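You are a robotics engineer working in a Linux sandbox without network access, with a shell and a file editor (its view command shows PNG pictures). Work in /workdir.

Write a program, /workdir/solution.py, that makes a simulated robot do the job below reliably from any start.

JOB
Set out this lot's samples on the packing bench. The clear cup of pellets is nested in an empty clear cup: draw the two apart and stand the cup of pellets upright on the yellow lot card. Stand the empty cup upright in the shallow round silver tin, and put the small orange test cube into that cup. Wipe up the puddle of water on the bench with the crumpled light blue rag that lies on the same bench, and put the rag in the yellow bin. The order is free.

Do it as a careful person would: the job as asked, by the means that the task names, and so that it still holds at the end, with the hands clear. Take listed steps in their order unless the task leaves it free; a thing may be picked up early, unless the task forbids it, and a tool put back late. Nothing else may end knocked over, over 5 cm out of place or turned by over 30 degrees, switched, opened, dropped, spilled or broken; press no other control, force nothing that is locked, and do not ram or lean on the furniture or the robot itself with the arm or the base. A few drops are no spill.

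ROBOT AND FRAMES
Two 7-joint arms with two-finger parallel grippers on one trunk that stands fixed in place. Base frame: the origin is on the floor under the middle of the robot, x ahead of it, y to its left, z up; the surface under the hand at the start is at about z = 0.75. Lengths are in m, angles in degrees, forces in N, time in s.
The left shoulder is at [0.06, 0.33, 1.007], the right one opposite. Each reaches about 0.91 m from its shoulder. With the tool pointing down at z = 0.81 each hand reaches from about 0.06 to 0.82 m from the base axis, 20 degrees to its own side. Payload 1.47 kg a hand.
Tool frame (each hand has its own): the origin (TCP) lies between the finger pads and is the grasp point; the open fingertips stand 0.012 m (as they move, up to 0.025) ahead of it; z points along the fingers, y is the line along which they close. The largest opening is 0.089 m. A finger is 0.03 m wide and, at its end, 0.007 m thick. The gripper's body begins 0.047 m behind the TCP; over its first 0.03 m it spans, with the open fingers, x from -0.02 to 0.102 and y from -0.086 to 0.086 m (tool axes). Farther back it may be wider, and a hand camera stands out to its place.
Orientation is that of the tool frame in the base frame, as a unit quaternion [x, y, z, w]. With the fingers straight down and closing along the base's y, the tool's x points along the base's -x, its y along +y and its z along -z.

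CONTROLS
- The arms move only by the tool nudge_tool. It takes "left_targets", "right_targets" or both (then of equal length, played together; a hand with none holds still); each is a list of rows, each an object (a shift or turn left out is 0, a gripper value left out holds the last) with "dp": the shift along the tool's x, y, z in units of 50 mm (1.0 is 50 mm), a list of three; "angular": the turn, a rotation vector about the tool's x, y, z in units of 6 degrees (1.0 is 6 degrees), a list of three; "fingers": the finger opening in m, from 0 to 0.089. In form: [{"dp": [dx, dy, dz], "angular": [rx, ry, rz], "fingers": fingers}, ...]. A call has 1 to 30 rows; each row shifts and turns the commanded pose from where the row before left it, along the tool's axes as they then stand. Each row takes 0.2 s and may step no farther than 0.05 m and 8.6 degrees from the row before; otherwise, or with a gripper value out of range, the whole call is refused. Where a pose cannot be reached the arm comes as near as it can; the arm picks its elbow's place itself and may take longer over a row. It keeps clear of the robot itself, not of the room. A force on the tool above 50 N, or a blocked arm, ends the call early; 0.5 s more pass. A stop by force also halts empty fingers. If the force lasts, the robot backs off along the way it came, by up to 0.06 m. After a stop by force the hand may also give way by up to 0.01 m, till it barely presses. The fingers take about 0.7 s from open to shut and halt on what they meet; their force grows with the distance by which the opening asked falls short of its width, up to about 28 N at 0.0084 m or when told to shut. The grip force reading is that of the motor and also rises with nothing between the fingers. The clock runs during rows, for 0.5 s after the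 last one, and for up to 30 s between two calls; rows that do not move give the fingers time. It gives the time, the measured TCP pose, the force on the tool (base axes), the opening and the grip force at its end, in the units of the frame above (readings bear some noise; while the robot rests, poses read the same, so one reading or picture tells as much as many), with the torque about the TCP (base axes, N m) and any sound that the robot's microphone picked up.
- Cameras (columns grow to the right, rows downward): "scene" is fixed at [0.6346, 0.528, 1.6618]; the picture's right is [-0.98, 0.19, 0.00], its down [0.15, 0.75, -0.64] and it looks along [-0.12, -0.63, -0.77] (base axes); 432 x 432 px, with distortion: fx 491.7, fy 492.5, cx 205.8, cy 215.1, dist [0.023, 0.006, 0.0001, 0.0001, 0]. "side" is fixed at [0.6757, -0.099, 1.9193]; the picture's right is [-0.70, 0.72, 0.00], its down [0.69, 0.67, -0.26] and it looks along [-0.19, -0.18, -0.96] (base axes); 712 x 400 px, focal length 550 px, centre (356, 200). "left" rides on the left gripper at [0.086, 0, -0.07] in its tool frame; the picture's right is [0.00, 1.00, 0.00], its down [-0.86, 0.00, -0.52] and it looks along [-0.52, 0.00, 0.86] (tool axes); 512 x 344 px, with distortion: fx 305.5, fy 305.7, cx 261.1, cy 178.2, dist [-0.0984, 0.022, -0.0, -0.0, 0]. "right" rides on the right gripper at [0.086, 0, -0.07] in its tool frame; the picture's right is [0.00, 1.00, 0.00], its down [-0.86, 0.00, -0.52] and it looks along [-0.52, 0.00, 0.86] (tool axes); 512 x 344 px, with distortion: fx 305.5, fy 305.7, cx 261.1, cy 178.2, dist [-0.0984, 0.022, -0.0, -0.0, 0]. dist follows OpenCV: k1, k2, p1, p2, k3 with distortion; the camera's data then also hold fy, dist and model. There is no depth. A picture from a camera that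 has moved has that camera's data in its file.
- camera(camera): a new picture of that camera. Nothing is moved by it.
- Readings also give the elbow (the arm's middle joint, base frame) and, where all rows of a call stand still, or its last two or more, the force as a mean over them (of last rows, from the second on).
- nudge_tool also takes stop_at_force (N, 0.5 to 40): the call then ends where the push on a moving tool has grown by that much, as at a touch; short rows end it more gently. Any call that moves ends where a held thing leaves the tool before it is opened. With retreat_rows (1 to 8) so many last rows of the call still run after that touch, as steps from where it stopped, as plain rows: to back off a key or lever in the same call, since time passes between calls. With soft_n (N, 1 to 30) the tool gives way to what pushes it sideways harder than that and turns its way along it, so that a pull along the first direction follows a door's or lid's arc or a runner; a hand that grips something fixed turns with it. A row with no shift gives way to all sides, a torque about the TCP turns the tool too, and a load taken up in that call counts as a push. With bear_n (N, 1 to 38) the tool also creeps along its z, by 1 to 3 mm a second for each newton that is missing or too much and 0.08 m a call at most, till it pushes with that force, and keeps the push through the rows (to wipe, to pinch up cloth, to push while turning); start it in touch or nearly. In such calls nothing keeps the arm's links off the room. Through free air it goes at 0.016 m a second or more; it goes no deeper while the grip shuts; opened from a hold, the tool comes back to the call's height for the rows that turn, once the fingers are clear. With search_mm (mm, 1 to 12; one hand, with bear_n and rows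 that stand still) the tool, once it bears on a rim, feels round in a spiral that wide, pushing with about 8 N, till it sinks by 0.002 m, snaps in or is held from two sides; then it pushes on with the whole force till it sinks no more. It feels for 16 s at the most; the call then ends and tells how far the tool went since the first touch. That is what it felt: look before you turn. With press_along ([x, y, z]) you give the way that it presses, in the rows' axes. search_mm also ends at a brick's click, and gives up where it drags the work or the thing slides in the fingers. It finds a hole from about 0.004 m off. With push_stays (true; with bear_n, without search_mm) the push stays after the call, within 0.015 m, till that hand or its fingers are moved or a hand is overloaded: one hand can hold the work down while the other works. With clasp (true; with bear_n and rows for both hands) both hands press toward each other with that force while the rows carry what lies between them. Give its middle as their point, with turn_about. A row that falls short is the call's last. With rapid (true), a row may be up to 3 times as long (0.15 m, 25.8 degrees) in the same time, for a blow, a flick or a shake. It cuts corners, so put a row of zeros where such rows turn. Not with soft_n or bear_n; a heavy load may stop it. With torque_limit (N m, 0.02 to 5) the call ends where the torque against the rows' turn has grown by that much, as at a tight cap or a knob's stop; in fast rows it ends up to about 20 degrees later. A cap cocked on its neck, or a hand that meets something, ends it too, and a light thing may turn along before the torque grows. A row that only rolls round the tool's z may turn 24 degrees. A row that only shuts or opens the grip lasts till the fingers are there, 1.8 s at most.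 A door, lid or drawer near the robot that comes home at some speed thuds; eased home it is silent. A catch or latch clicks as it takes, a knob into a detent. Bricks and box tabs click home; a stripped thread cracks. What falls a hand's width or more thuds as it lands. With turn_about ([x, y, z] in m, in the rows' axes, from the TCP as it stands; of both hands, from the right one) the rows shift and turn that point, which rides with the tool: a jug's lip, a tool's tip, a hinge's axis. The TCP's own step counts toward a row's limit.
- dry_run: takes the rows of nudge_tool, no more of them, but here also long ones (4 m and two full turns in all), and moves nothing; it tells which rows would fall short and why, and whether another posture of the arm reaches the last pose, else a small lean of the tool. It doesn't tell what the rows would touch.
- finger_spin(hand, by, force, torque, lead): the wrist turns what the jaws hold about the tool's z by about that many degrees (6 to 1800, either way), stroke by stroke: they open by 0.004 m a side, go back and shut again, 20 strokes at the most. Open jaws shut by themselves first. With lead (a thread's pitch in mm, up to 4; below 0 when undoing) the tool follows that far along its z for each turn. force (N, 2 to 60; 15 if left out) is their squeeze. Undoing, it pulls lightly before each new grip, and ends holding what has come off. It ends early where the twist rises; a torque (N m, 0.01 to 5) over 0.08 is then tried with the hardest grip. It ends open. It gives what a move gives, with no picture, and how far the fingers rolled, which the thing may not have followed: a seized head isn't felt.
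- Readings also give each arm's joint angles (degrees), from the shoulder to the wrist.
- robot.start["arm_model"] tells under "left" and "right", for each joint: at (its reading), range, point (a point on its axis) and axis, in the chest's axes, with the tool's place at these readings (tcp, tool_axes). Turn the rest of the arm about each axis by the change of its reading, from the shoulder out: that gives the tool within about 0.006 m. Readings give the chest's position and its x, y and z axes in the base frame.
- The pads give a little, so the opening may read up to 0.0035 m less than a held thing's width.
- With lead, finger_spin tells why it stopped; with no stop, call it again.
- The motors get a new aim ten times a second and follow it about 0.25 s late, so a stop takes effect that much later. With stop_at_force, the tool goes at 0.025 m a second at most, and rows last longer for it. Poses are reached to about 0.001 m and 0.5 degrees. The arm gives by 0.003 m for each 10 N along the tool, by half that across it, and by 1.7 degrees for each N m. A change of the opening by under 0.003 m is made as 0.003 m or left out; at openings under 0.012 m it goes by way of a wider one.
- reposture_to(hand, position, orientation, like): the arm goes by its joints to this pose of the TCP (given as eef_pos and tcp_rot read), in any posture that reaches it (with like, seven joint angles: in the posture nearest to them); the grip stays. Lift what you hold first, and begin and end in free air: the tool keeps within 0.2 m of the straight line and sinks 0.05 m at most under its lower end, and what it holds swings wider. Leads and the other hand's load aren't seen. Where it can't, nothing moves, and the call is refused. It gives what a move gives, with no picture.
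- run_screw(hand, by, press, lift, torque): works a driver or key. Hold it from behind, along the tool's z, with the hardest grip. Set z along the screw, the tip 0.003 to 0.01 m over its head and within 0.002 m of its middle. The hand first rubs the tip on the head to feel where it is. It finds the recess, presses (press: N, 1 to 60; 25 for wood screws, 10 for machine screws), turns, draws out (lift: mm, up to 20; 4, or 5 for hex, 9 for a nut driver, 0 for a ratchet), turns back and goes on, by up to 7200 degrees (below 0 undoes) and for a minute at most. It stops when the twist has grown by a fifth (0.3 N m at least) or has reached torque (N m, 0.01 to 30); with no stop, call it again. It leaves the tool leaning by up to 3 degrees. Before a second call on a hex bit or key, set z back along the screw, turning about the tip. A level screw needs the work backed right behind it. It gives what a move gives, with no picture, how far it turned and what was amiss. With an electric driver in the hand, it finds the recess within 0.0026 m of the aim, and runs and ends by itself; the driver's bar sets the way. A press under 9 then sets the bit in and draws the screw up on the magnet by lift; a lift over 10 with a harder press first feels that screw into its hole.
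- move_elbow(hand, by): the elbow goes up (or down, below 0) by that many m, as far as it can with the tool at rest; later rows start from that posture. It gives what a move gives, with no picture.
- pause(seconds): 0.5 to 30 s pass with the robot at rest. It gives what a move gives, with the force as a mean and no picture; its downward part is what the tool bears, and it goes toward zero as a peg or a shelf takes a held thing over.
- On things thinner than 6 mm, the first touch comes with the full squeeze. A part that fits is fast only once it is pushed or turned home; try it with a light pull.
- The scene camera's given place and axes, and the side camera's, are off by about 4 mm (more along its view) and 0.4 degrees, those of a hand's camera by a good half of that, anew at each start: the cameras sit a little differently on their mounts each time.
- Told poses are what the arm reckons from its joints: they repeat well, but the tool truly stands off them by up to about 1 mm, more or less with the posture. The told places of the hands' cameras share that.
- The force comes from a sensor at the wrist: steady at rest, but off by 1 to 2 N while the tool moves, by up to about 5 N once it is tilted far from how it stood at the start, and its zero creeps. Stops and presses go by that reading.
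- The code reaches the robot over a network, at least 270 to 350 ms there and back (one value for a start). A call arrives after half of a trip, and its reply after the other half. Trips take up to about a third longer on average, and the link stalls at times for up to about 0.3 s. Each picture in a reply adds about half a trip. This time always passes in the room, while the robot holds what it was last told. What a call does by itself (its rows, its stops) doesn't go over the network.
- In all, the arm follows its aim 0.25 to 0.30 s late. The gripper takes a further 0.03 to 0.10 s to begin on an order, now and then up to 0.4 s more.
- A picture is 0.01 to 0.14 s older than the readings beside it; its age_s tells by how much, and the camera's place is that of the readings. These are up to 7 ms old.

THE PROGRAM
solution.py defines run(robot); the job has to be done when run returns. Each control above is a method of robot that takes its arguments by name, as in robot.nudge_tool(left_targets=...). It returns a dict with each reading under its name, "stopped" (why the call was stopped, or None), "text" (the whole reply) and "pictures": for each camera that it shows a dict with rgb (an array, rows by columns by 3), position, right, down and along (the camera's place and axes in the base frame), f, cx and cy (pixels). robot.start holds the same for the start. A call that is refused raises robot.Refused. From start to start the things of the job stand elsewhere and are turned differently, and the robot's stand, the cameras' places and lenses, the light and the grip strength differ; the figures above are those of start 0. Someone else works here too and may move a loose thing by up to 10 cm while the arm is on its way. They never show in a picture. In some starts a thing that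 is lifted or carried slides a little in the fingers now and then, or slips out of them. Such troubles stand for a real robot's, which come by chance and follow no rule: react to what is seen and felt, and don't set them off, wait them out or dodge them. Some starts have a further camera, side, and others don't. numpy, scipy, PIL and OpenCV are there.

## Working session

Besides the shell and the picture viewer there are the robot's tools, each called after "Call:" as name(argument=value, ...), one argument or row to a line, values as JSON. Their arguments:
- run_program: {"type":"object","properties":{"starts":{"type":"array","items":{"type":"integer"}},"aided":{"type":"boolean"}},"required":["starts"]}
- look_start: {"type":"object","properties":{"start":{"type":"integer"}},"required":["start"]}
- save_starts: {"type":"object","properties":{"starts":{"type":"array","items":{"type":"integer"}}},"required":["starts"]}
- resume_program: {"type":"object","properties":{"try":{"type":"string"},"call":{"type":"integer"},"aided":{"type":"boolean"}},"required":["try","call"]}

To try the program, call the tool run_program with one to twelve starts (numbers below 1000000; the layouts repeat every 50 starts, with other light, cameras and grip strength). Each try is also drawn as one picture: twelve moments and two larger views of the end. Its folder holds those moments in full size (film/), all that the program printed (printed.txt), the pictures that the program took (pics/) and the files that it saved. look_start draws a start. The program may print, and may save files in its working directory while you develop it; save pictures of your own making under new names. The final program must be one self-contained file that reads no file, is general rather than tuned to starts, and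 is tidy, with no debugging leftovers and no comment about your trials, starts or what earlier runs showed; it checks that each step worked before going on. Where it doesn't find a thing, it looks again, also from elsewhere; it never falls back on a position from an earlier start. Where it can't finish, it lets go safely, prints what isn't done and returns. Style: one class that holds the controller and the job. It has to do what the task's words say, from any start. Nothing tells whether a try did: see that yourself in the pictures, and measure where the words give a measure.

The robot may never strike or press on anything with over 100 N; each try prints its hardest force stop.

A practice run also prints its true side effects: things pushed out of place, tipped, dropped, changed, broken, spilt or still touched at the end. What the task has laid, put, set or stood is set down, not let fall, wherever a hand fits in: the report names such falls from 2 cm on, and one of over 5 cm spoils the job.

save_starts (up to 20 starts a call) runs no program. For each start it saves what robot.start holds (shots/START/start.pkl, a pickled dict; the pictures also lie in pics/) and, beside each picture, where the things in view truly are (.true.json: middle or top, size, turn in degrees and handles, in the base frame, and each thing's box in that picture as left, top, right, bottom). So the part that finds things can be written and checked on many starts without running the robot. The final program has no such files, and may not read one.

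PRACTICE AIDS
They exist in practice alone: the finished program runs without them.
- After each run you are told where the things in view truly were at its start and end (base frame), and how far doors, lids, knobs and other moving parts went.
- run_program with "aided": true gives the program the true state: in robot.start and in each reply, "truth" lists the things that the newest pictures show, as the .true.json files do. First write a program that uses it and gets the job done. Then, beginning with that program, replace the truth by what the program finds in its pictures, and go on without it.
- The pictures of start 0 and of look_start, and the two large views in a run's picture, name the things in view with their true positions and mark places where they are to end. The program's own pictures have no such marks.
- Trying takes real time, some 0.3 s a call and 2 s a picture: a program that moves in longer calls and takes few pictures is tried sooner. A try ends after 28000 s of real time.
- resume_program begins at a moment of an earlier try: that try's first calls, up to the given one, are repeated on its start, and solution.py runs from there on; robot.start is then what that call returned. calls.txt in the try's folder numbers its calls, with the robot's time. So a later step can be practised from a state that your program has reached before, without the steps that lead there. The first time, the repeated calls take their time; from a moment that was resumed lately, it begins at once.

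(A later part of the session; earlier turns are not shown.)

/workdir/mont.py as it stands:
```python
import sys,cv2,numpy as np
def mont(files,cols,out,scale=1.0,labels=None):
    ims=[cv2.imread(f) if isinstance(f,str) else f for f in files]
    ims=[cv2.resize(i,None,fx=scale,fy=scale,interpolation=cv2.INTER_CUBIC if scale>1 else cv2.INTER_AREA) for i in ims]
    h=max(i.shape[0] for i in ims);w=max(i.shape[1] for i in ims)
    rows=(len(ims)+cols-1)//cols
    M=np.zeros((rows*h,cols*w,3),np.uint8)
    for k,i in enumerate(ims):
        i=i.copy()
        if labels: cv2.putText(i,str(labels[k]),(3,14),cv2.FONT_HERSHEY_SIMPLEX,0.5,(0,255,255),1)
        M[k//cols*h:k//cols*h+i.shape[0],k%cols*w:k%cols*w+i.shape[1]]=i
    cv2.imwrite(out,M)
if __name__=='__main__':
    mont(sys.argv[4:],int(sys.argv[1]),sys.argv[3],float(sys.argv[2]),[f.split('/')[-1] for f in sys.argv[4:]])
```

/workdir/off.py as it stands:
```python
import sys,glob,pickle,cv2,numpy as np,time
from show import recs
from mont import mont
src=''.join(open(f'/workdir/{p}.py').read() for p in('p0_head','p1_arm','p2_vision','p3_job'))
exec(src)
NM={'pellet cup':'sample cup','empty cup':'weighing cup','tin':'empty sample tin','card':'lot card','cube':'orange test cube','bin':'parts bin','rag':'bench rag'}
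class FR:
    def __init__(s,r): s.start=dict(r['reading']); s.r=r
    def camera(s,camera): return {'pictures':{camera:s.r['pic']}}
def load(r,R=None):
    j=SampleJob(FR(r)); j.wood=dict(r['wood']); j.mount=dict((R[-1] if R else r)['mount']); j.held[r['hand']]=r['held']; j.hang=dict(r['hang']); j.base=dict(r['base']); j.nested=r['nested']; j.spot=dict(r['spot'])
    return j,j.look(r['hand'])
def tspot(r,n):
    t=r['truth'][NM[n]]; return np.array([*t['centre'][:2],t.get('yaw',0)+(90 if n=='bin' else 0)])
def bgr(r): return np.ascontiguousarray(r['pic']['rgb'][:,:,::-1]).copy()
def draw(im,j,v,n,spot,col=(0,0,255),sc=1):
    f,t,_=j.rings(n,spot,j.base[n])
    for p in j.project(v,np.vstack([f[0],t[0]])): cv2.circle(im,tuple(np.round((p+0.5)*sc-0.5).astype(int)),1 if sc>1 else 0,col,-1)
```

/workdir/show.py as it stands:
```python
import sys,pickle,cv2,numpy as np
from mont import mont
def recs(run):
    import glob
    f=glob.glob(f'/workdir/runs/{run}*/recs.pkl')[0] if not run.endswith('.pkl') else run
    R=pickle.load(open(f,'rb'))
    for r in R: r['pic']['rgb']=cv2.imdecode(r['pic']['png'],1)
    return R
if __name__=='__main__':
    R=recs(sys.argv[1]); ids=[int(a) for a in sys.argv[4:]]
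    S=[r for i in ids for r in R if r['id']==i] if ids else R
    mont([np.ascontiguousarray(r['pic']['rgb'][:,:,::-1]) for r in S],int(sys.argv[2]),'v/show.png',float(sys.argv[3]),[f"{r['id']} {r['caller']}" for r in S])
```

Call:
run_program(
  starts=[1,2,3,44],
  aided=true,
)

```text
start 1: the program ran to its end; ended at 301 s after 146 calls; force stops 0; side effects: none; picture: runs/013_start1/film.png
truly, at the start (base frame, m): sample cup middle [0.4, -0.08, 0.799], turned -90.0 degrees; lot card middle [0.323, 0.179, 0.75], turned -6.0 degrees; weighing cup middle [0.4, -0.08, 0.79], turned -90.0 degrees; empty sample tin middle [0.277, 0.311, 0.761], turned 3.0 degrees; orange test cube middle [0.264, 0.019, 0.76], turned -29.0 degrees; bench rag middle [0.748, -0.479, 0.759], its own corners [[0.711, -0.428, 0.751], [0.692, -0.504, 0.751], [0.793, -0.516, 0.751], [0.804, -0.476, 0.752]], 33% lying open; parts bin middle [0.345, -0.201, 0.787], turned -176.0 degrees; bagged spool middle [0.61, 0.04, 0.781], turned -70.0 degrees; desiccant sachet middle [0.55, -0.2, 0.753]; desiccant sachet middle [0.55, -0.13, 0.753]
truly, at the end (base frame, m): sample cup middle [0.324, 0.179, 0.796], turned -60.0 degrees; lot card middle [0.323, 0.179, 0.75], turned -6.0 degrees; weighing cup middle [0.278, 0.312, 0.794], turned -105.0 degrees; empty sample tin middle [0.277, 0.311, 0.761], turned 3.0 degrees; orange test cube middle [0.277, 0.311, 0.768], turned 16.0 degrees; bench rag middle [0.346, -0.195, 0.765], its own corners [[0.344, -0.165, 0.755], [0.326, -0.169, 0.754], [0.331, -0.25, 0.754], [0.375, -0.196, 0.754]], 31% lying open; parts bin middle [0.345, -0.201, 0.787], turned -176.0 degrees; desiccant carton middle [0.45, -0.655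, 0.842], turned -93.0 degrees; mailer box middle [0.625, 0.33, 0.783], turned -90.0 degrees
truly, parts that move: mailer box lid turns from 0 (shut) to 150 (open) degrees: 110 at the start, 110 to 110 on the way, 110 at the end; mailer box lid turns from 0 (shut) to 150 (open) degrees: 110.3 at the start, 110.3 to 110.3 on the way, 110.3 at the end; mailer box lid turns from 0 (shut) to 150 (open) degrees: 110 at the start, 110 to 110 on the way, 110 at the end
[117 219s] SETBACK it does not look done
Done: stand the cup of pellets on the card.
Done: stand the empty cup in the tin.
Done: put the cube into the empty cup.
Done: wipe up the puddle.
Done: put the rag in the bin.

start 2: the program ran to its end; ended at 305 s after 153 calls; force stops 0; side effects: none; picture: runs/013_start2/film.png
truly, at the start (base frame, m): sample cup middle [0.35, -0.03, 0.799], turned -90.0 degrees; lot card middle [0.333, 0.234, 0.75], turned 85.0 degrees; weighing cup middle [0.35, -0.03, 0.79], turned -90.0 degrees; empty sample tin middle [0.354, 0.393, 0.761], turned 95.0 degrees; orange test cube middle [0.254, 0.271, 0.76], turned -177.0 degrees; bench rag middle [0.698, -0.429, 0.759], its own corners [[0.661, -0.378, 0.751], [0.642, -0.454, 0.751], [0.744, -0.466, 0.751], [0.754, -0.426, 0.752]], 33% lying open; parts bin middle [0.392, -0.153, 0.787], turned -5.0 degrees; bagged spool middle [0.56, 0.09, 0.781], turned -70.0 degrees; desiccant sachet middle [0.5, -0.15, 0.753]; desiccant sachet middle [0.5, -0.08, 0.753]; desiccant sachet middle [0.59, -0.15, 0.753]; mailer box middle [0.575, 0.38, 0.783], turned -90.0 degrees; mailer box lid middle [0.723, 0.38, 0.918], turned to 115.0 degrees (shut 0.0, open 150.0); desiccant sachet middle [0.59,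 -0.08, 0.753]; mailer box tuck flap middle [0.785, 0.38, 1.037], turned to -0.0 degrees (shut 90.0, open 0.0); bagged spool middle [0.79, 0.13, 0.781], turned -120.0 degrees
truly, at the end (base frame, m): sample cup middle [0.334, 0.232, 0.796], turned -45.0 degrees; lot card middle [0.333, 0.234, 0.75], turned 85.0 degrees; weighing cup middle [0.354, 0.392, 0.794], turned -16.0 degrees; empty sample tin middle [0.354, 0.393, 0.761], turned 95.0 degrees; orange test cube middle [0.35, 0.39, 0.768], turned -144.0 degrees; bench rag middle [0.385, -0.16, 0.767], its own corners [[0.418, -0.132, 0.756], [0.414, -0.123, 0.754], [0.352, -0.17, 0.754], [0.399, -0.182, 0.767]], 26% lying open; parts bin middle [0.392, -0.153, 0.787], turned -5.0 degrees; desiccant carton middle [0.4, -0.605, 0.842], turned -93.0 degrees; code scanner scan button middle [0.5, 0.59, 0.829], slid to -0.0 (shut 0.0, open 0.005); mailer box middle [0.575, 0.38, 0.783], turned -90.0 degrees; mailer box middle [0.725, -0.651, 1.113], turned -90.0 degrees; mailer box middle [0.725, -0.647, 1.179], turned -90.0 degrees; mailer box lid middle [0.723, 0.38, 0.918], turned to 115.0 degrees (shut 0.0, open 150.0); mailer box middle [0.725, -0.662, 1.047], turned -90.0 degrees; mailer box tuck flap middle [0.785, 0.38, 1.037], turned to -0.0 degrees (shut 90.0, open 0.0); mailer box middle [0.725, -0.668, 0.981], turned -90.0 degrees
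truly, parts that move: mailer box lid turns from 0 (shut) to 150 (open) degrees: 115 at the start, 110 to 115 on the way, 115 at the end; mailer box tuck flap turns from 90 (shut) to 0 (open) degrees: -0 at the start, -0 to -0 on the way, -0 at the end; code scanner scan button slides from 0 (shut) to 5 (open) mm: -0 at the start, -0 to -0 on the way, -0 at the end; code scanner power switch turns from 0 (shut) to 50 (open) degrees: 50 at the start, 50 to 50 on the way, 50 at the end; mailer box lid turns from 0 (shut) to 150 (open) degrees: 110 at the start, 110 to 110 on the way, 110 at the end; mailer box lid turns from 0 (shut) to 150 (open) degrees: 110.3 at the start, 110.3 to 110.3 on the way, 110.3 at the end
[119 217s] SETBACK it does not look done
Done: stand the cup of pellets on the card.
Done: stand the empty cup in the tin.
Done: put the cube into the empty cup.
Done: wipe up the puddle.
Done: put the rag in the bin.

start 3: the program ran to its end; ended at 244 s after 129 calls; force stops 0; side effects: none; picture: runs/013_start3/film.png
truly, at the start (base frame, m): sample cup middle [0.4, -0.08, 0.799], turned -90.0 degrees; lot card middle [0.358, 0.172, 0.75], turned 35.0 degrees; weighing cup middle [0.4, -0.08, 0.79], turned -90.0 degrees; empty sample tin middle [0.387, 0.342, 0.761], turned 135.0 degrees; orange test cube middle [0.334, -0.084, 0.76], turned 60.0 degrees; bench rag middle [0.748, -0.479, 0.759], its own corners [[0.711, -0.428, 0.751], [0.692, -0.504, 0.751], [0.793, -0.516, 0.751], [0.804, -0.476, 0.752]], 33% lying open; parts bin middle [0.41, -0.209, 0.787], turned 100.0 degrees; bagged spool middle [0.61, 0.04, 0.781], turned -70.0 degrees; desiccant sachet middle [0.55, -0.13, 0.753]; desiccant sachet middle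 [0.55, -0.2, 0.753]; desiccant sachet middle [0.64, -0.13, 0.753]
truly, at the end (base frame, m): sample cup middle [0.359, 0.172, 0.796], turned -60.0 degrees; lot card middle [0.358, 0.172, 0.75], turned 35.0 degrees; weighing cup middle [0.386, 0.342, 0.794], turned -31.0 degrees; empty sample tin middle [0.387, 0.342, 0.761], turned 135.0 degrees; orange test cube middle [0.387, 0.343, 0.768], turned 102.0 degrees; bench rag middle [0.414, -0.207, 0.765], its own corners [[0.362, -0.171, 0.763], [0.418, -0.204, 0.76], [0.456, -0.19, 0.765], [0.421, -0.167, 0.754]], 34% lying open; parts bin middle [0.41, -0.209, 0.787], turned 100.0 degrees; desiccant carton middle [0.45, -0.655, 0.842], turned -93.0 degrees; mailer box middle [0.625, 0.33, 0.783], turned -90.0 degrees
truly, parts that move: mailer box lid turns from 0 (shut) to 150 (open) degrees: 115 at the start, 110 to 115 on the way, 110 at the end; code scanner power switch turns from 0 (shut) to 50 (open) degrees: 50 at the start, 50 to 50 on the way, 50 at the end; code scanner scan button slides from 0 (shut) to 5 (open) mm: -0 at the start, -0 to -0 on the way, -0 at the end; mailer box lid turns from 0 (shut) to 150 (open) degrees: 110 at the start, 110 to 110 on the way, 110 at the end; mailer box lid turns from 0 (shut) to 150 (open) degrees: 110.3 at the start, 110.3 to 110.3 on the way, 110.3 at the end
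Done: stand the cup of pellets on the card.
Done: stand the empty cup in the tin.
Done: put the cube into the empty cup.
Done: wipe up the puddle.
Done: put the rag in the bin.

start 44: the program crashed; ended at 678 s after 368 calls; force stops 0; side effects: bench rag is still touched; picture: runs/013_start44/film.png
truly, at the start (base frame, m): sample cup middle [0.45, -0.13, 0.799], turned -90.0 degrees; lot card middle [0.39, 0.024, 0.75], turned -133.0 degrees; weighing cup middle [0.45, -0.13, 0.79], turned -90.0 degrees; empty sample tin middle [0.394, 0.205, 0.761], turned -147.0 degrees; orange test cube middle [0.488, -0.043, 0.76], turned -118.0 degrees; bench rag middle [0.798, -0.529, 0.759], its own corners [[0.761, -0.478, 0.751], [0.742, -0.554, 0.751], [0.843, -0.566, 0.751], [0.854, -0.526, 0.752]], 33% lying open; parts bin middle [0.433, -0.279, 0.787], turned -171.0 degrees; bagged spool middle [0.66, -0.01, 0.781], turned -70.0 degrees; desiccant sachet middle [0.6, -0.25, 0.753]; desiccant sachet middle [0.6, -0.18, 0.753]
truly, at the end (base frame, m): sample cup middle [0.39, 0.024, 0.796], turned -90.0 degrees; lot card middle [0.39, 0.024, 0.75], turned -133.0 degrees; weighing cup middle [0.449, -0.133, 0.79], turned -90.0 degrees; empty sample tin middle [0.394, 0.205, 0.761], turned -147.0 degrees; orange test cube middle [0.489, -0.042, 0.76], turned 154.0 degrees; bench rag middle [0.74, -0.5, 0.92], its own corners [[0.723, -0.454, 0.93], [0.697, -0.489, 0.871], [0.757, -0.529, 0.857], [0.76, -0.49, 0.92]], 17% lying open; parts bin middle [0.433, -0.279, 0.787], turned -171.0 degrees; mailer box middle [0.825, -0.768, 0.981], turned -90.0 degrees; mailer box middle [0.825, -0.762, 1.047], turned -90.0 degrees; mailer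 box middle [0.825, -0.778, 0.915], turned -90.0 degrees; mailer box middle [0.825, -0.751, 1.113], turned -90.0 degrees; desiccant sachet middle [0.69, -0.25, 0.753]; mailer box middle [0.825, -0.783, 0.849], turned -90.0 degrees; desiccant carton middle [0.5, -0.705, 0.842], turned -93.0 degrees; mailer box middle [0.825, -0.747, 1.179], turned -90.0 degrees; desiccant sachet middle [0.6, -0.25, 0.753]
truly, parts that move: mailer box lid turns from 0 (shut) to 150 (open) degrees: 115 at the start, 110 to 115 on the way, 110 at the end; mailer box tuck flap turns from 90 (shut) to 0 (open) degrees: -0 at the start, -0 to -0 on the way, -0 at the end; mailer box lid turns from 0 (shut) to 150 (open) degrees: 110.3 at the start, 110.3 to 110.3 on the way, 110.3 at the end; mailer box lid turns from 0 (shut) to 150 (open) degrees: 110 at the start, 110 to 110 on the way, 110 at the end
[53 84s] SETBACK the empty cup is out of reach
[68 93s] SETBACK the empty cup is out of reach
[83 101s] SETBACK the empty cup is out of reach
[98 109s] SETBACK the empty cup is out of reach
[119 126s] SETBACK the empty cup is out of reach
[138 169s] SETBACK the cube is nowhere to be seen
[157 209s] SETBACK the cube is nowhere to be seen
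[176 249s] SETBACK the cube is nowhere to be seen
[205 300s] SETBACK the empty cup is not to be seen in the tin
[212 308s] SETBACK the empty cup is not to be seen in the tin
[248 391s] SETBACK it does not look done
[283 477s] SETBACK the bin cannot be made out from close by
[304 525s] SETBACK the bin cannot be made out from close by
[325 573s] SETBACK the bin cannot be made out from close by
[346 623s] SETBACK the bin cannot be made out from close by
[367 672s] SETBACK the bin cannot be made out from close by
Traceback (most recent call last):
  File "solution.py", line 898, in run
    try: d.run()
         ~~~~~^^
  File "solution.py", line 842, in run
    self.put_back(busy)
    ~~~~~~~~~~~~~^^^^^^
  File "solution.py", line 795, in put_back
    self.travel(hand, [*self.spot[name][:2], z + 0.10, self.easy_yaw(hand, self.spot[name]), 0])
    ~~~~~~~~~~~^^^^^^^^^^^^^^^^^^^^^^^^^^^^^^^^^^^^^^^^^^^^^^^^^^^^^^^^^^^^^^^^^^^^^^^^^^^^^^^^^
  File "solution.py", line 152, in travel
    self.move(hand, [*goal[:2], max(goal[2], level), *goal[3:]], speed, **options)
    ~~~~~~~~~^^^^^^^^^^^^^^^^^^^^^^^^^^^^^^^^^^^^^^^^^^^^^^^^^^^^^^^^^^^^^^^^^^^^^
  File "solution.py", line 138, in move
    return self.play(hand, start + shares[:, None] * way, **options)
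           ~~~~~~~~~^^^^^^^^^^^^^^^^^^^^^^^^^^^^^^^^^^^^^^^^^^^^^^^^
  File "solution.py", line 125, in play
    raise Setback(f"the {hand} arm does not reach far enough")
<run_path>.Setback: the right arm does not reach far enough
```

View /workdir/runs/013_start1/film.png

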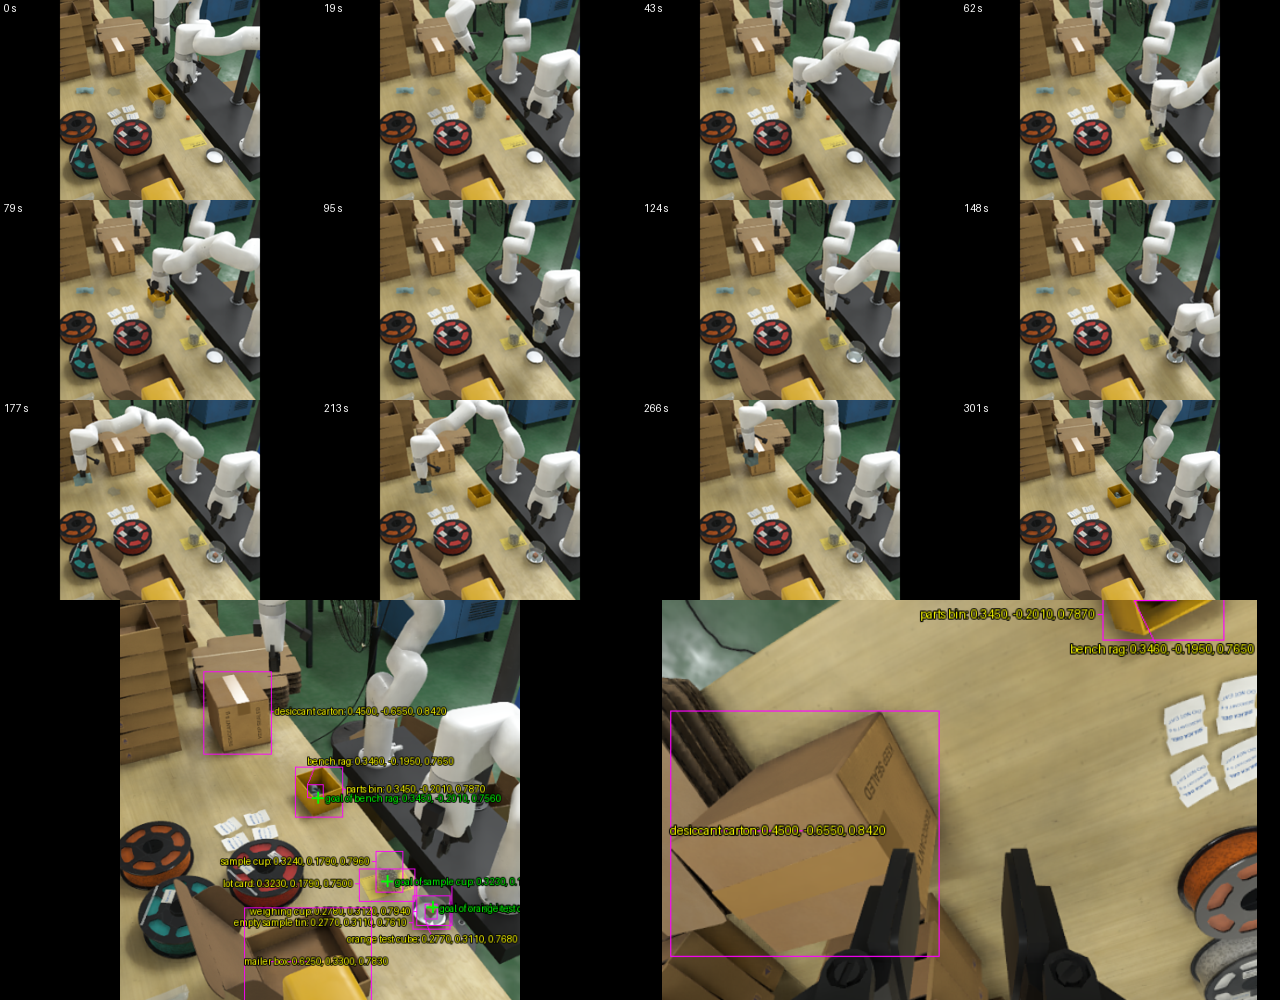

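```bash
cd /workdir && grep -v "^\[[0-9]* [0-9]*s\]    " runs/013_start44/log.txt | cut -c1-200 | head -70; grep -n "dry" runs/013_start44/log.txt | head -5; for s in 1 2 3; do grep -E "wet|rag|bin|bear" runs/013_start$s/log.txt | cut -c1-200 | grep -v bear; done
```

```text
[3 5s] look left survey
[5 9s] look left survey
[6 13s] see tin in 3 [0.3918 0.2035 0.    ] err [-2.2 -1.5] [0.91 1.  ] cpu 0.2
[6 13s] see card in 3 [3.883e-01 2.200e-02 4.750e+01] err [-1.7 -2. ] yaw 0 [0.96 0.96] cpu 5.9
[6 13s] see cube in 3 [ 0.4875 -0.0462 -4.9   ] err [-0.5 -3.3] yaw 23 [0.91 0.77] cpu 1.1
[6 13s] see pellet cup in 3 NO  [0.45 0.78] cpu 0.2
[6 13s] see pellet cup in 5 [ 0.4478 -0.1308  0.    ] err [-2.3 -0.8] [0.8 1. ] cpu 0.2
[8 23s] look right survey
[10 26s] look right survey
[11 29s] see bin in 8 [ 0.4328 -0.279  99.4   ] err [-0.2  0. ] yaw 0 [0.89 0.95] cpu 2.9
[11 29s] see rag in 8 NO  [0 0] cpu 0.0
[11 29s] see rag in 10 [  0.7874  -0.5267 162.8136] err [-10.6   2.3] [0 0] cpu 0.0
[13 37s] look left find
[13 37s] see pellet cup in 13 [ 0.4485 -0.1308  0.    ] err [-1.5 -0.8] [0.9 1. ] cpu 0.2
[14 37s] turn pellet cup [-30.   0.]
[16 40s] look left close_in
[16 40s] see pellet cup in 16 [ 0.4485 -0.1302  0.    ] err [-1.5 -0.3] [0.96 1.  ] cpu 0.0
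[18 42s] look left close_in
[18 42s] see pellet cup in 18 [ 0.4485 -0.13    0.    ] err [-1.5  0. ] [0.8 1. ] cpu 0.0
[20 45s] look left take
[20 45s] see pellet cup in 20 [ 0.4482 -0.1298  0.    ] err [-1.7  0.3] [0.8  0.89] cpu 0.0
[24 53s] look left find
[24 53s] see card in 24 [3.88e-01 2.28e-02 4.69e+01] err [-2.  -1.3] yaw -0 [0.96 1.  ] cpu 5.2
[25 53s] turn card [-30.   0.]
[27 60s] look left close_in
[27 60s] see card in 27 [3.882e-01 2.300e-02 4.750e+01] err [-1.8 -1. ] yaw 0 [0.95 0.99] cpu 1.4
[29 65s] look left close_in
[29 65s] see card in 29 [3.885e-01 2.350e-02 4.750e+01] err [-1.5 -0.5] yaw 0 [0.88 1.  ] cpu 1.2
[35 76s] look left stand_together
[35 76s] see pellet cup in 35 [0.388  0.0235 0.    ] err [-2.  -0.5] [0.83 1.  ] cpu 0.1
[35 76s] see card in 35 [3.888e-01 2.250e-02 4.690e+01] err [-1.2 -1.5] yaw -0 [0.92 0.97] cpu 0.1
[37 79s] look left find
[37 79s] see empty cup in 37 [ 0.5932 -0.2547  0.    ] err [ 143.2 -124.7] [0.86 0.99] cpu 0.4
[39 82s] look left find
[39 82s] see empty cup in 39 [ 0.5562 -0.173   0.    ] err [106.2 -43. ] [0.6 1. ] cpu 0.4
[41 84s] look left find
[41 84s] see empty cup in 41 [ 0.594  -0.1832  0.    ] err [144.  -53.2] [0.59 1.  ] cpu 0.5
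[53 84s] SETBACK the empty cup is out of reach
[56 93s] look left find
[56 93s] see empty cup in 56 [ 0.593 -0.183  0.   ] err [143. -53.] [0.57 1.  ] cpu 0.4
[68 93s] SETBACK the empty cup is out of reach
[71 101s] look left find
[71 101s] see empty cup in 71 [ 0.5925 -0.182   0.    ] err [142.5 -52. ] [0.61 1.  ] cpu 0.3
[83 101s] SETBACK the empty cup is out of reach
[86 109s] look left find
[86 109s] see empty cup in 86 [ 0.593  -0.1825  0.    ] err [143.  -52.5] [0.6 1. ] cpu 0.4
[98 109s] SETBACK the empty cup is out of reach
[101 118s] look left find
[101 118s] see empty cup in 101 NO  [0.78 0.54] cpu 0.4
[103 120s] look left find
[103 120s] see empty cup in 103 [ 0.5942 -0.2548  0.    ] err [ 144.2 -124.8] [0.66 1.  ] cpu 0.5
[105 123s] look left find
[105 123s] see empty cup in 105 [ 0.5558 -0.1725  0.    ] err [105.7 -42.5] [0.59 1.  ] cpu 0.4
[107 126s] look left find
[107 126s] see empty cup in 107 [ 0.5942 -0.183   0.    ] err [144.2 -53. ] [0.62 1.  ] cpu 0.4
[119 126s] SETBACK the empty cup is out of reach
[122 134s] look left find
[122 134s] see cube in 122 NO  [0.31 0.65] cpu 0.7
[124 138s] look left find
[124 138s] see cube in 124 NO  [0.35 0.59] cpu 0.8
[126 142s] look left find
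[126 142s] see cube in 126 [ 4.878e-01 -4.700e-02  6.320e+01] err [-0.2 -4. ] yaw 1 [0.91 0.99] cpu 0.9
[128 147s] look left find
[128 147s] see cube in 128 NO  [0.32 0.66] cpu 0.7
[130 150s] look left find
[130 150s] see cube in 130 NO  [0.78 0.34] cpu 0.8
[132 156s] look left find
[132 156s] see cube in 132 NO  [0. 0.] cpu 0.3
[134 161s] look left find
[134 161s] see cube in 134 NO  [0.86 0.47] cpu 0.6
62:[42 84s]    dry left hand would fall short: row 12 (row 12: the arm is stretched; short by 0.02 m and 1.0 degrees; no clear posture reaches the last pose from here; i
63:[43 84s]    dry left hand would fall short: row 12 (row 12: the arm is stretched; short by 0.02 m and 1.0 degrees; no clear posture reaches the last pose from here; i
64:[44 84s]    dry left hand would fall short: row 12 (row 12: the arm is stretched; short by 0.021 m and 2.0 degrees; no clear posture reaches the last pose from here; 
65:[45 84s]    dry left hand would fall short: row 12 (row 12: the arm is stretched; short by 0.022 m and 3.0 degrees; no clear posture reaches the last pose from here; 
66:[46 84s]    dry left hand would fall short: row 12 (row 12: the arm is stretched; short by 0.022 m and 4.0 degrees; no clear posture reaches the last pose from here; 
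[11 25s] see bin in 8 [ 0.347  -0.2023 94.4   ] err [ 2.  -1.3] yaw 0 [0.92 1.  ] cpu 2.5
[11 25s] see rag in 8 NO  [0 0] cpu 0.0
[11 25s] see rag in 10 [  0.7386  -0.4774 162.5589] err [-9.4  1.6] [0 0] cpu 0.1
[90 160s] wet [(1351, [0.58, -0.399])]
[92 162s] wet [(1352, [0.58, -0.399])]
[94 164s] see rag in 94 [  0.737   -0.4765 161.976 ] err [-11.    2.5] [0 0] cpu 0.0
[97 169s] look right take_rag
[97 169s] see rag in 97 [  0.7389  -0.4774 162.2889] err [-9.1  1.6] [0 0] cpu 0.0
[115 216s] wet [(371, [0.59, -0.387]), (125, [0.573, -0.425]), (14, [0.576, -0.451]), (8, [0.538, -0.371]), (6, [0.573, -0.473]), (4, [0.611, -0.352])]
[117 219s] wet [(399, [0.592, -0.387]), (132, [0.572, -0.426]), (42, [0.617, -0.357]), (13, [0.576, -0.451]), (12, [0.574, -0.471]), (6, [0.539, -0.371])]
[131 263s] wet []
[133 266s] wet []
[135 270s] see bin in 135 [ 0.3467 -0.2013 93.8   ] err [ 1.7 -0.3] yaw -0 [0.9 1. ] cpu 1.6
[136 270s] turn bin [-86.   0.]
[138 278s] see bin in 138 [ 0.3457 -0.2008 93.8   ] err [0.7 0.3] yaw -0 [0.82 0.57] cpu 0.6
[145 296s] see bin in 145 [ 0.347  -0.2015 94.4   ] err [ 2.  -0.5] yaw 0 [0.9  0.97] cpu 1.7
[145 296s] rag in bin True
[11 25s] see bin in 8 [ 0.3893 -0.154  85.    ] err [-2.7 -1. ] yaw 0 [0.86 0.74] cpu 2.2
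[11 25s] see rag in 8 NO  [0 0] cpu 0.0
[11 25s] see rag in 10 [  0.6855  -0.4278 163.1503] err [-12.5   1.2] [0 0] cpu 0.1
[92 158s] wet [(1349, [0.528, -0.35]), (4, [0.839, -0.197])]
[94 160s] wet [(1334, [0.528, -0.349])]
[96 162s] see rag in 96 [  0.6844  -0.4267 162.6127] err [-13.6   2.3] [0 0] cpu 0.1
[99 167s] look right take_rag
[99 167s] see rag in 99 [  0.6872  -0.4281 162.9311] err [-10.8   0.9] [0 0] cpu 0.0
[117 214s] wet [(544, [0.537, -0.354]), (182, [0.49, -0.32]), (120, [0.522, -0.314]), (11, [0.5, -0.39])]
[119 217s] wet [(526, [0.537, -0.354]), (165, [0.489, -0.32]), (117, [0.521, -0.315]), (8, [0.499, -0.39])]
[133 258s] wet []
[135 261s] wet []
[137 265s] see bin in 137 [ 0.4025 -0.1445 -4.4   ] err [10.5  8.5] yaw 1 [0.68 0.96] cpu 1.2
[138 265s] turn bin [-4.  0.]
[140 269s] see bin in 140 NO  [0.81 0.55] cpu 0.7
[142 272s] see bin in 142 [ 0.3908 -0.1533 85.    ] err [-1.3 -0.3] yaw 0 [0.9  0.99] cpu 1.3
[143 272s] turn bin [-95.   0.]
[145 281s] see bin in 145 [ 0.3908 -0.1623 85.    ] err [-1.3 -9.3] yaw 0 [0.62 0.84] cpu 0.6
[152 299s] see bin in 152 [ 0.39   -0.1538 85.6   ] err [-2.  -0.8] yaw 1 [0.89 0.98] cpu 1.4
[152 299s] rag in bin True
[11 26s] see bin in 8 [ 0.409  -0.2098 10.    ] err [-1.  -0.8] yaw 0 [0.89 0.91] cpu 2.6
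[11 26s] see rag in 8 NO  [0 0] cpu 0.1
[11 26s] see rag in 10 [  0.7367  -0.478  162.5821] err [-11.3   1. ] [0 0] cpu 0.1
[90 159s] wet [(1347, [0.579, -0.399])]
[92 161s] wet [(1356, [0.579, -0.399]), (87, [0.527, -0.163])]
[94 164s] see rag in 94 [  0.7355  -0.4762 161.9957] err [-12.5   2.8] [0 0] cpu 0.1
[97 169s] look right take_rag
[97 169s] see rag in 97 [  0.7391  -0.4778 161.8331] err [-8.9  1.2] [0 0] cpu 0.0
[115 215s] wet []
[117 218s] wet []
[119 221s] see bin in 119 [ 0.41   -0.2092  9.4   ] err [ 0.  -0.3] yaw -1 [0.9  0.99] cpu 1.3
[120 221s] turn bin [9. 0.]
[122 225s] see bin in 122 [ 0.4098 -0.2092  9.4   ] err [-0.2 -0.3] yaw -1 [0.87 0.76] cpu 0.6
[128 239s] see bin in 128 [ 0.4095 -0.2088 10.    ] err [-0.5  0.2] yaw 0 [0.89 0.82] cpu 1.4
[128 239s] rag in bin True
```

```bash
cd /workdir && python3 show.py 013_start44 3 1 37 39 122 126 35 20 $(grep "see bin" runs/013_start44/log.txt | sed -n '2,4p' | awk '{print $6}'); cp v/show.png v/a.png; grep -E "see bin|wet" runs/013_start44/log.txt | head -20 | cut -c1-200; python3 - <<'E'
from off import *
ims=[]
for run,ids in(('013_start1',(115,117,131)),('013_start2',(117,119,133))):
    R=recs(run)
    for i in ids: ims.append(bgr([r for r in R if r['id']==i][0]))
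R=recs('013_start2')
for i in (137,140,145,152): ims.append(bgr([r for r in R if r['id']==i][0]))
ims.append(bgr([r for r in recs('013_start1') if r['id']==145][0]));ims.append(bgr([r for r in recs('013_start3') if r['id']==128][0]))
mont(ims,3,'v/b.png')
E
```

```text
[11 29s] see bin in 8 [ 0.4328 -0.279  99.4   ] err [-0.2  0. ] yaw 0 [0.89 0.95] cpu 2.9
[221 332s] wet [(1373, [0.629, -0.449]), (87, [0.423, -0.571]), (4, [0.567, -0.233])]
[223 334s] wet [(1369, [0.629, -0.449]), (14, [0.566, -0.251]), (12, [0.576, -0.222]), (12, [0.726, -0.23]), (11, [0.723, -0.217]), (10, [0.564, -0.267])]
[246 389s] wet [(382, [0.61, -0.414]), (373, [0.635, -0.449]), (20, [0.597, -0.465])]
[248 391s] wet [(368, [0.609, -0.415]), (355, [0.634, -0.45]), (15, [0.597, -0.466])]
[261 429s] wet []
[263 431s] wet []
[265 435s] see bin in 265 [ 0.4335 -0.2795 99.4   ] err [ 0.5 -0.5] yaw 0 [0.9  0.96] cpu 1.3
[268 441s] see bin in 268 NO  [0.73 0.49] cpu 0.7
[270 446s] see bin in 270 [ 0.4335 -0.2795 99.4   ] err [ 0.5 -0.5] yaw 0 [0.9  0.94] cpu 1.3
[273 453s] see bin in 273 [ 0.428 -0.246 99.4  ] err [-5. 33.] yaw 0 [0.62 0.73] cpu 0.6
[275 458s] see bin in 275 [  0.4342  -0.2788 100.    ] err [1.2 0.2] yaw 1 [0.9 1. ] cpu 1.6
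[278 465s] see bin in 278 NO  [0.76 0.47] cpu 0.5
[280 470s] see bin in 280 [ 0.4335 -0.2795 99.4   ] err [ 0.5 -0.5] yaw 0 [0.89 0.86] cpu 1.3
[283 477s] see bin in 283 [ 0.4278 -0.2445 99.3   ] err [-5.2 34.5] yaw 0 [0.61 0.63] cpu 0.5
[286 484s] see bin in 286 [ 0.4338 -0.279  99.4   ] err [0.7 0. ] yaw 0 [0.9  0.94] cpu 1.3
[289 490s] see bin in 289 NO  [0.77 0.45] cpu 0.6
[291 496s] see bin in 291 [ 0.4332 -0.2795 99.4   ] err [ 0.2 -0.5] yaw 0 [0.9  0.94] cpu 1.2
[294 502s] see bin in 294 NO  [0.77 0.51] cpu 0.6
[296 507s] see bin in 296 [ 0.4332 -0.2798 99.4   ] err [ 0.2 -0.8] yaw 0 [0.9  0.89] cpu 1.2
```

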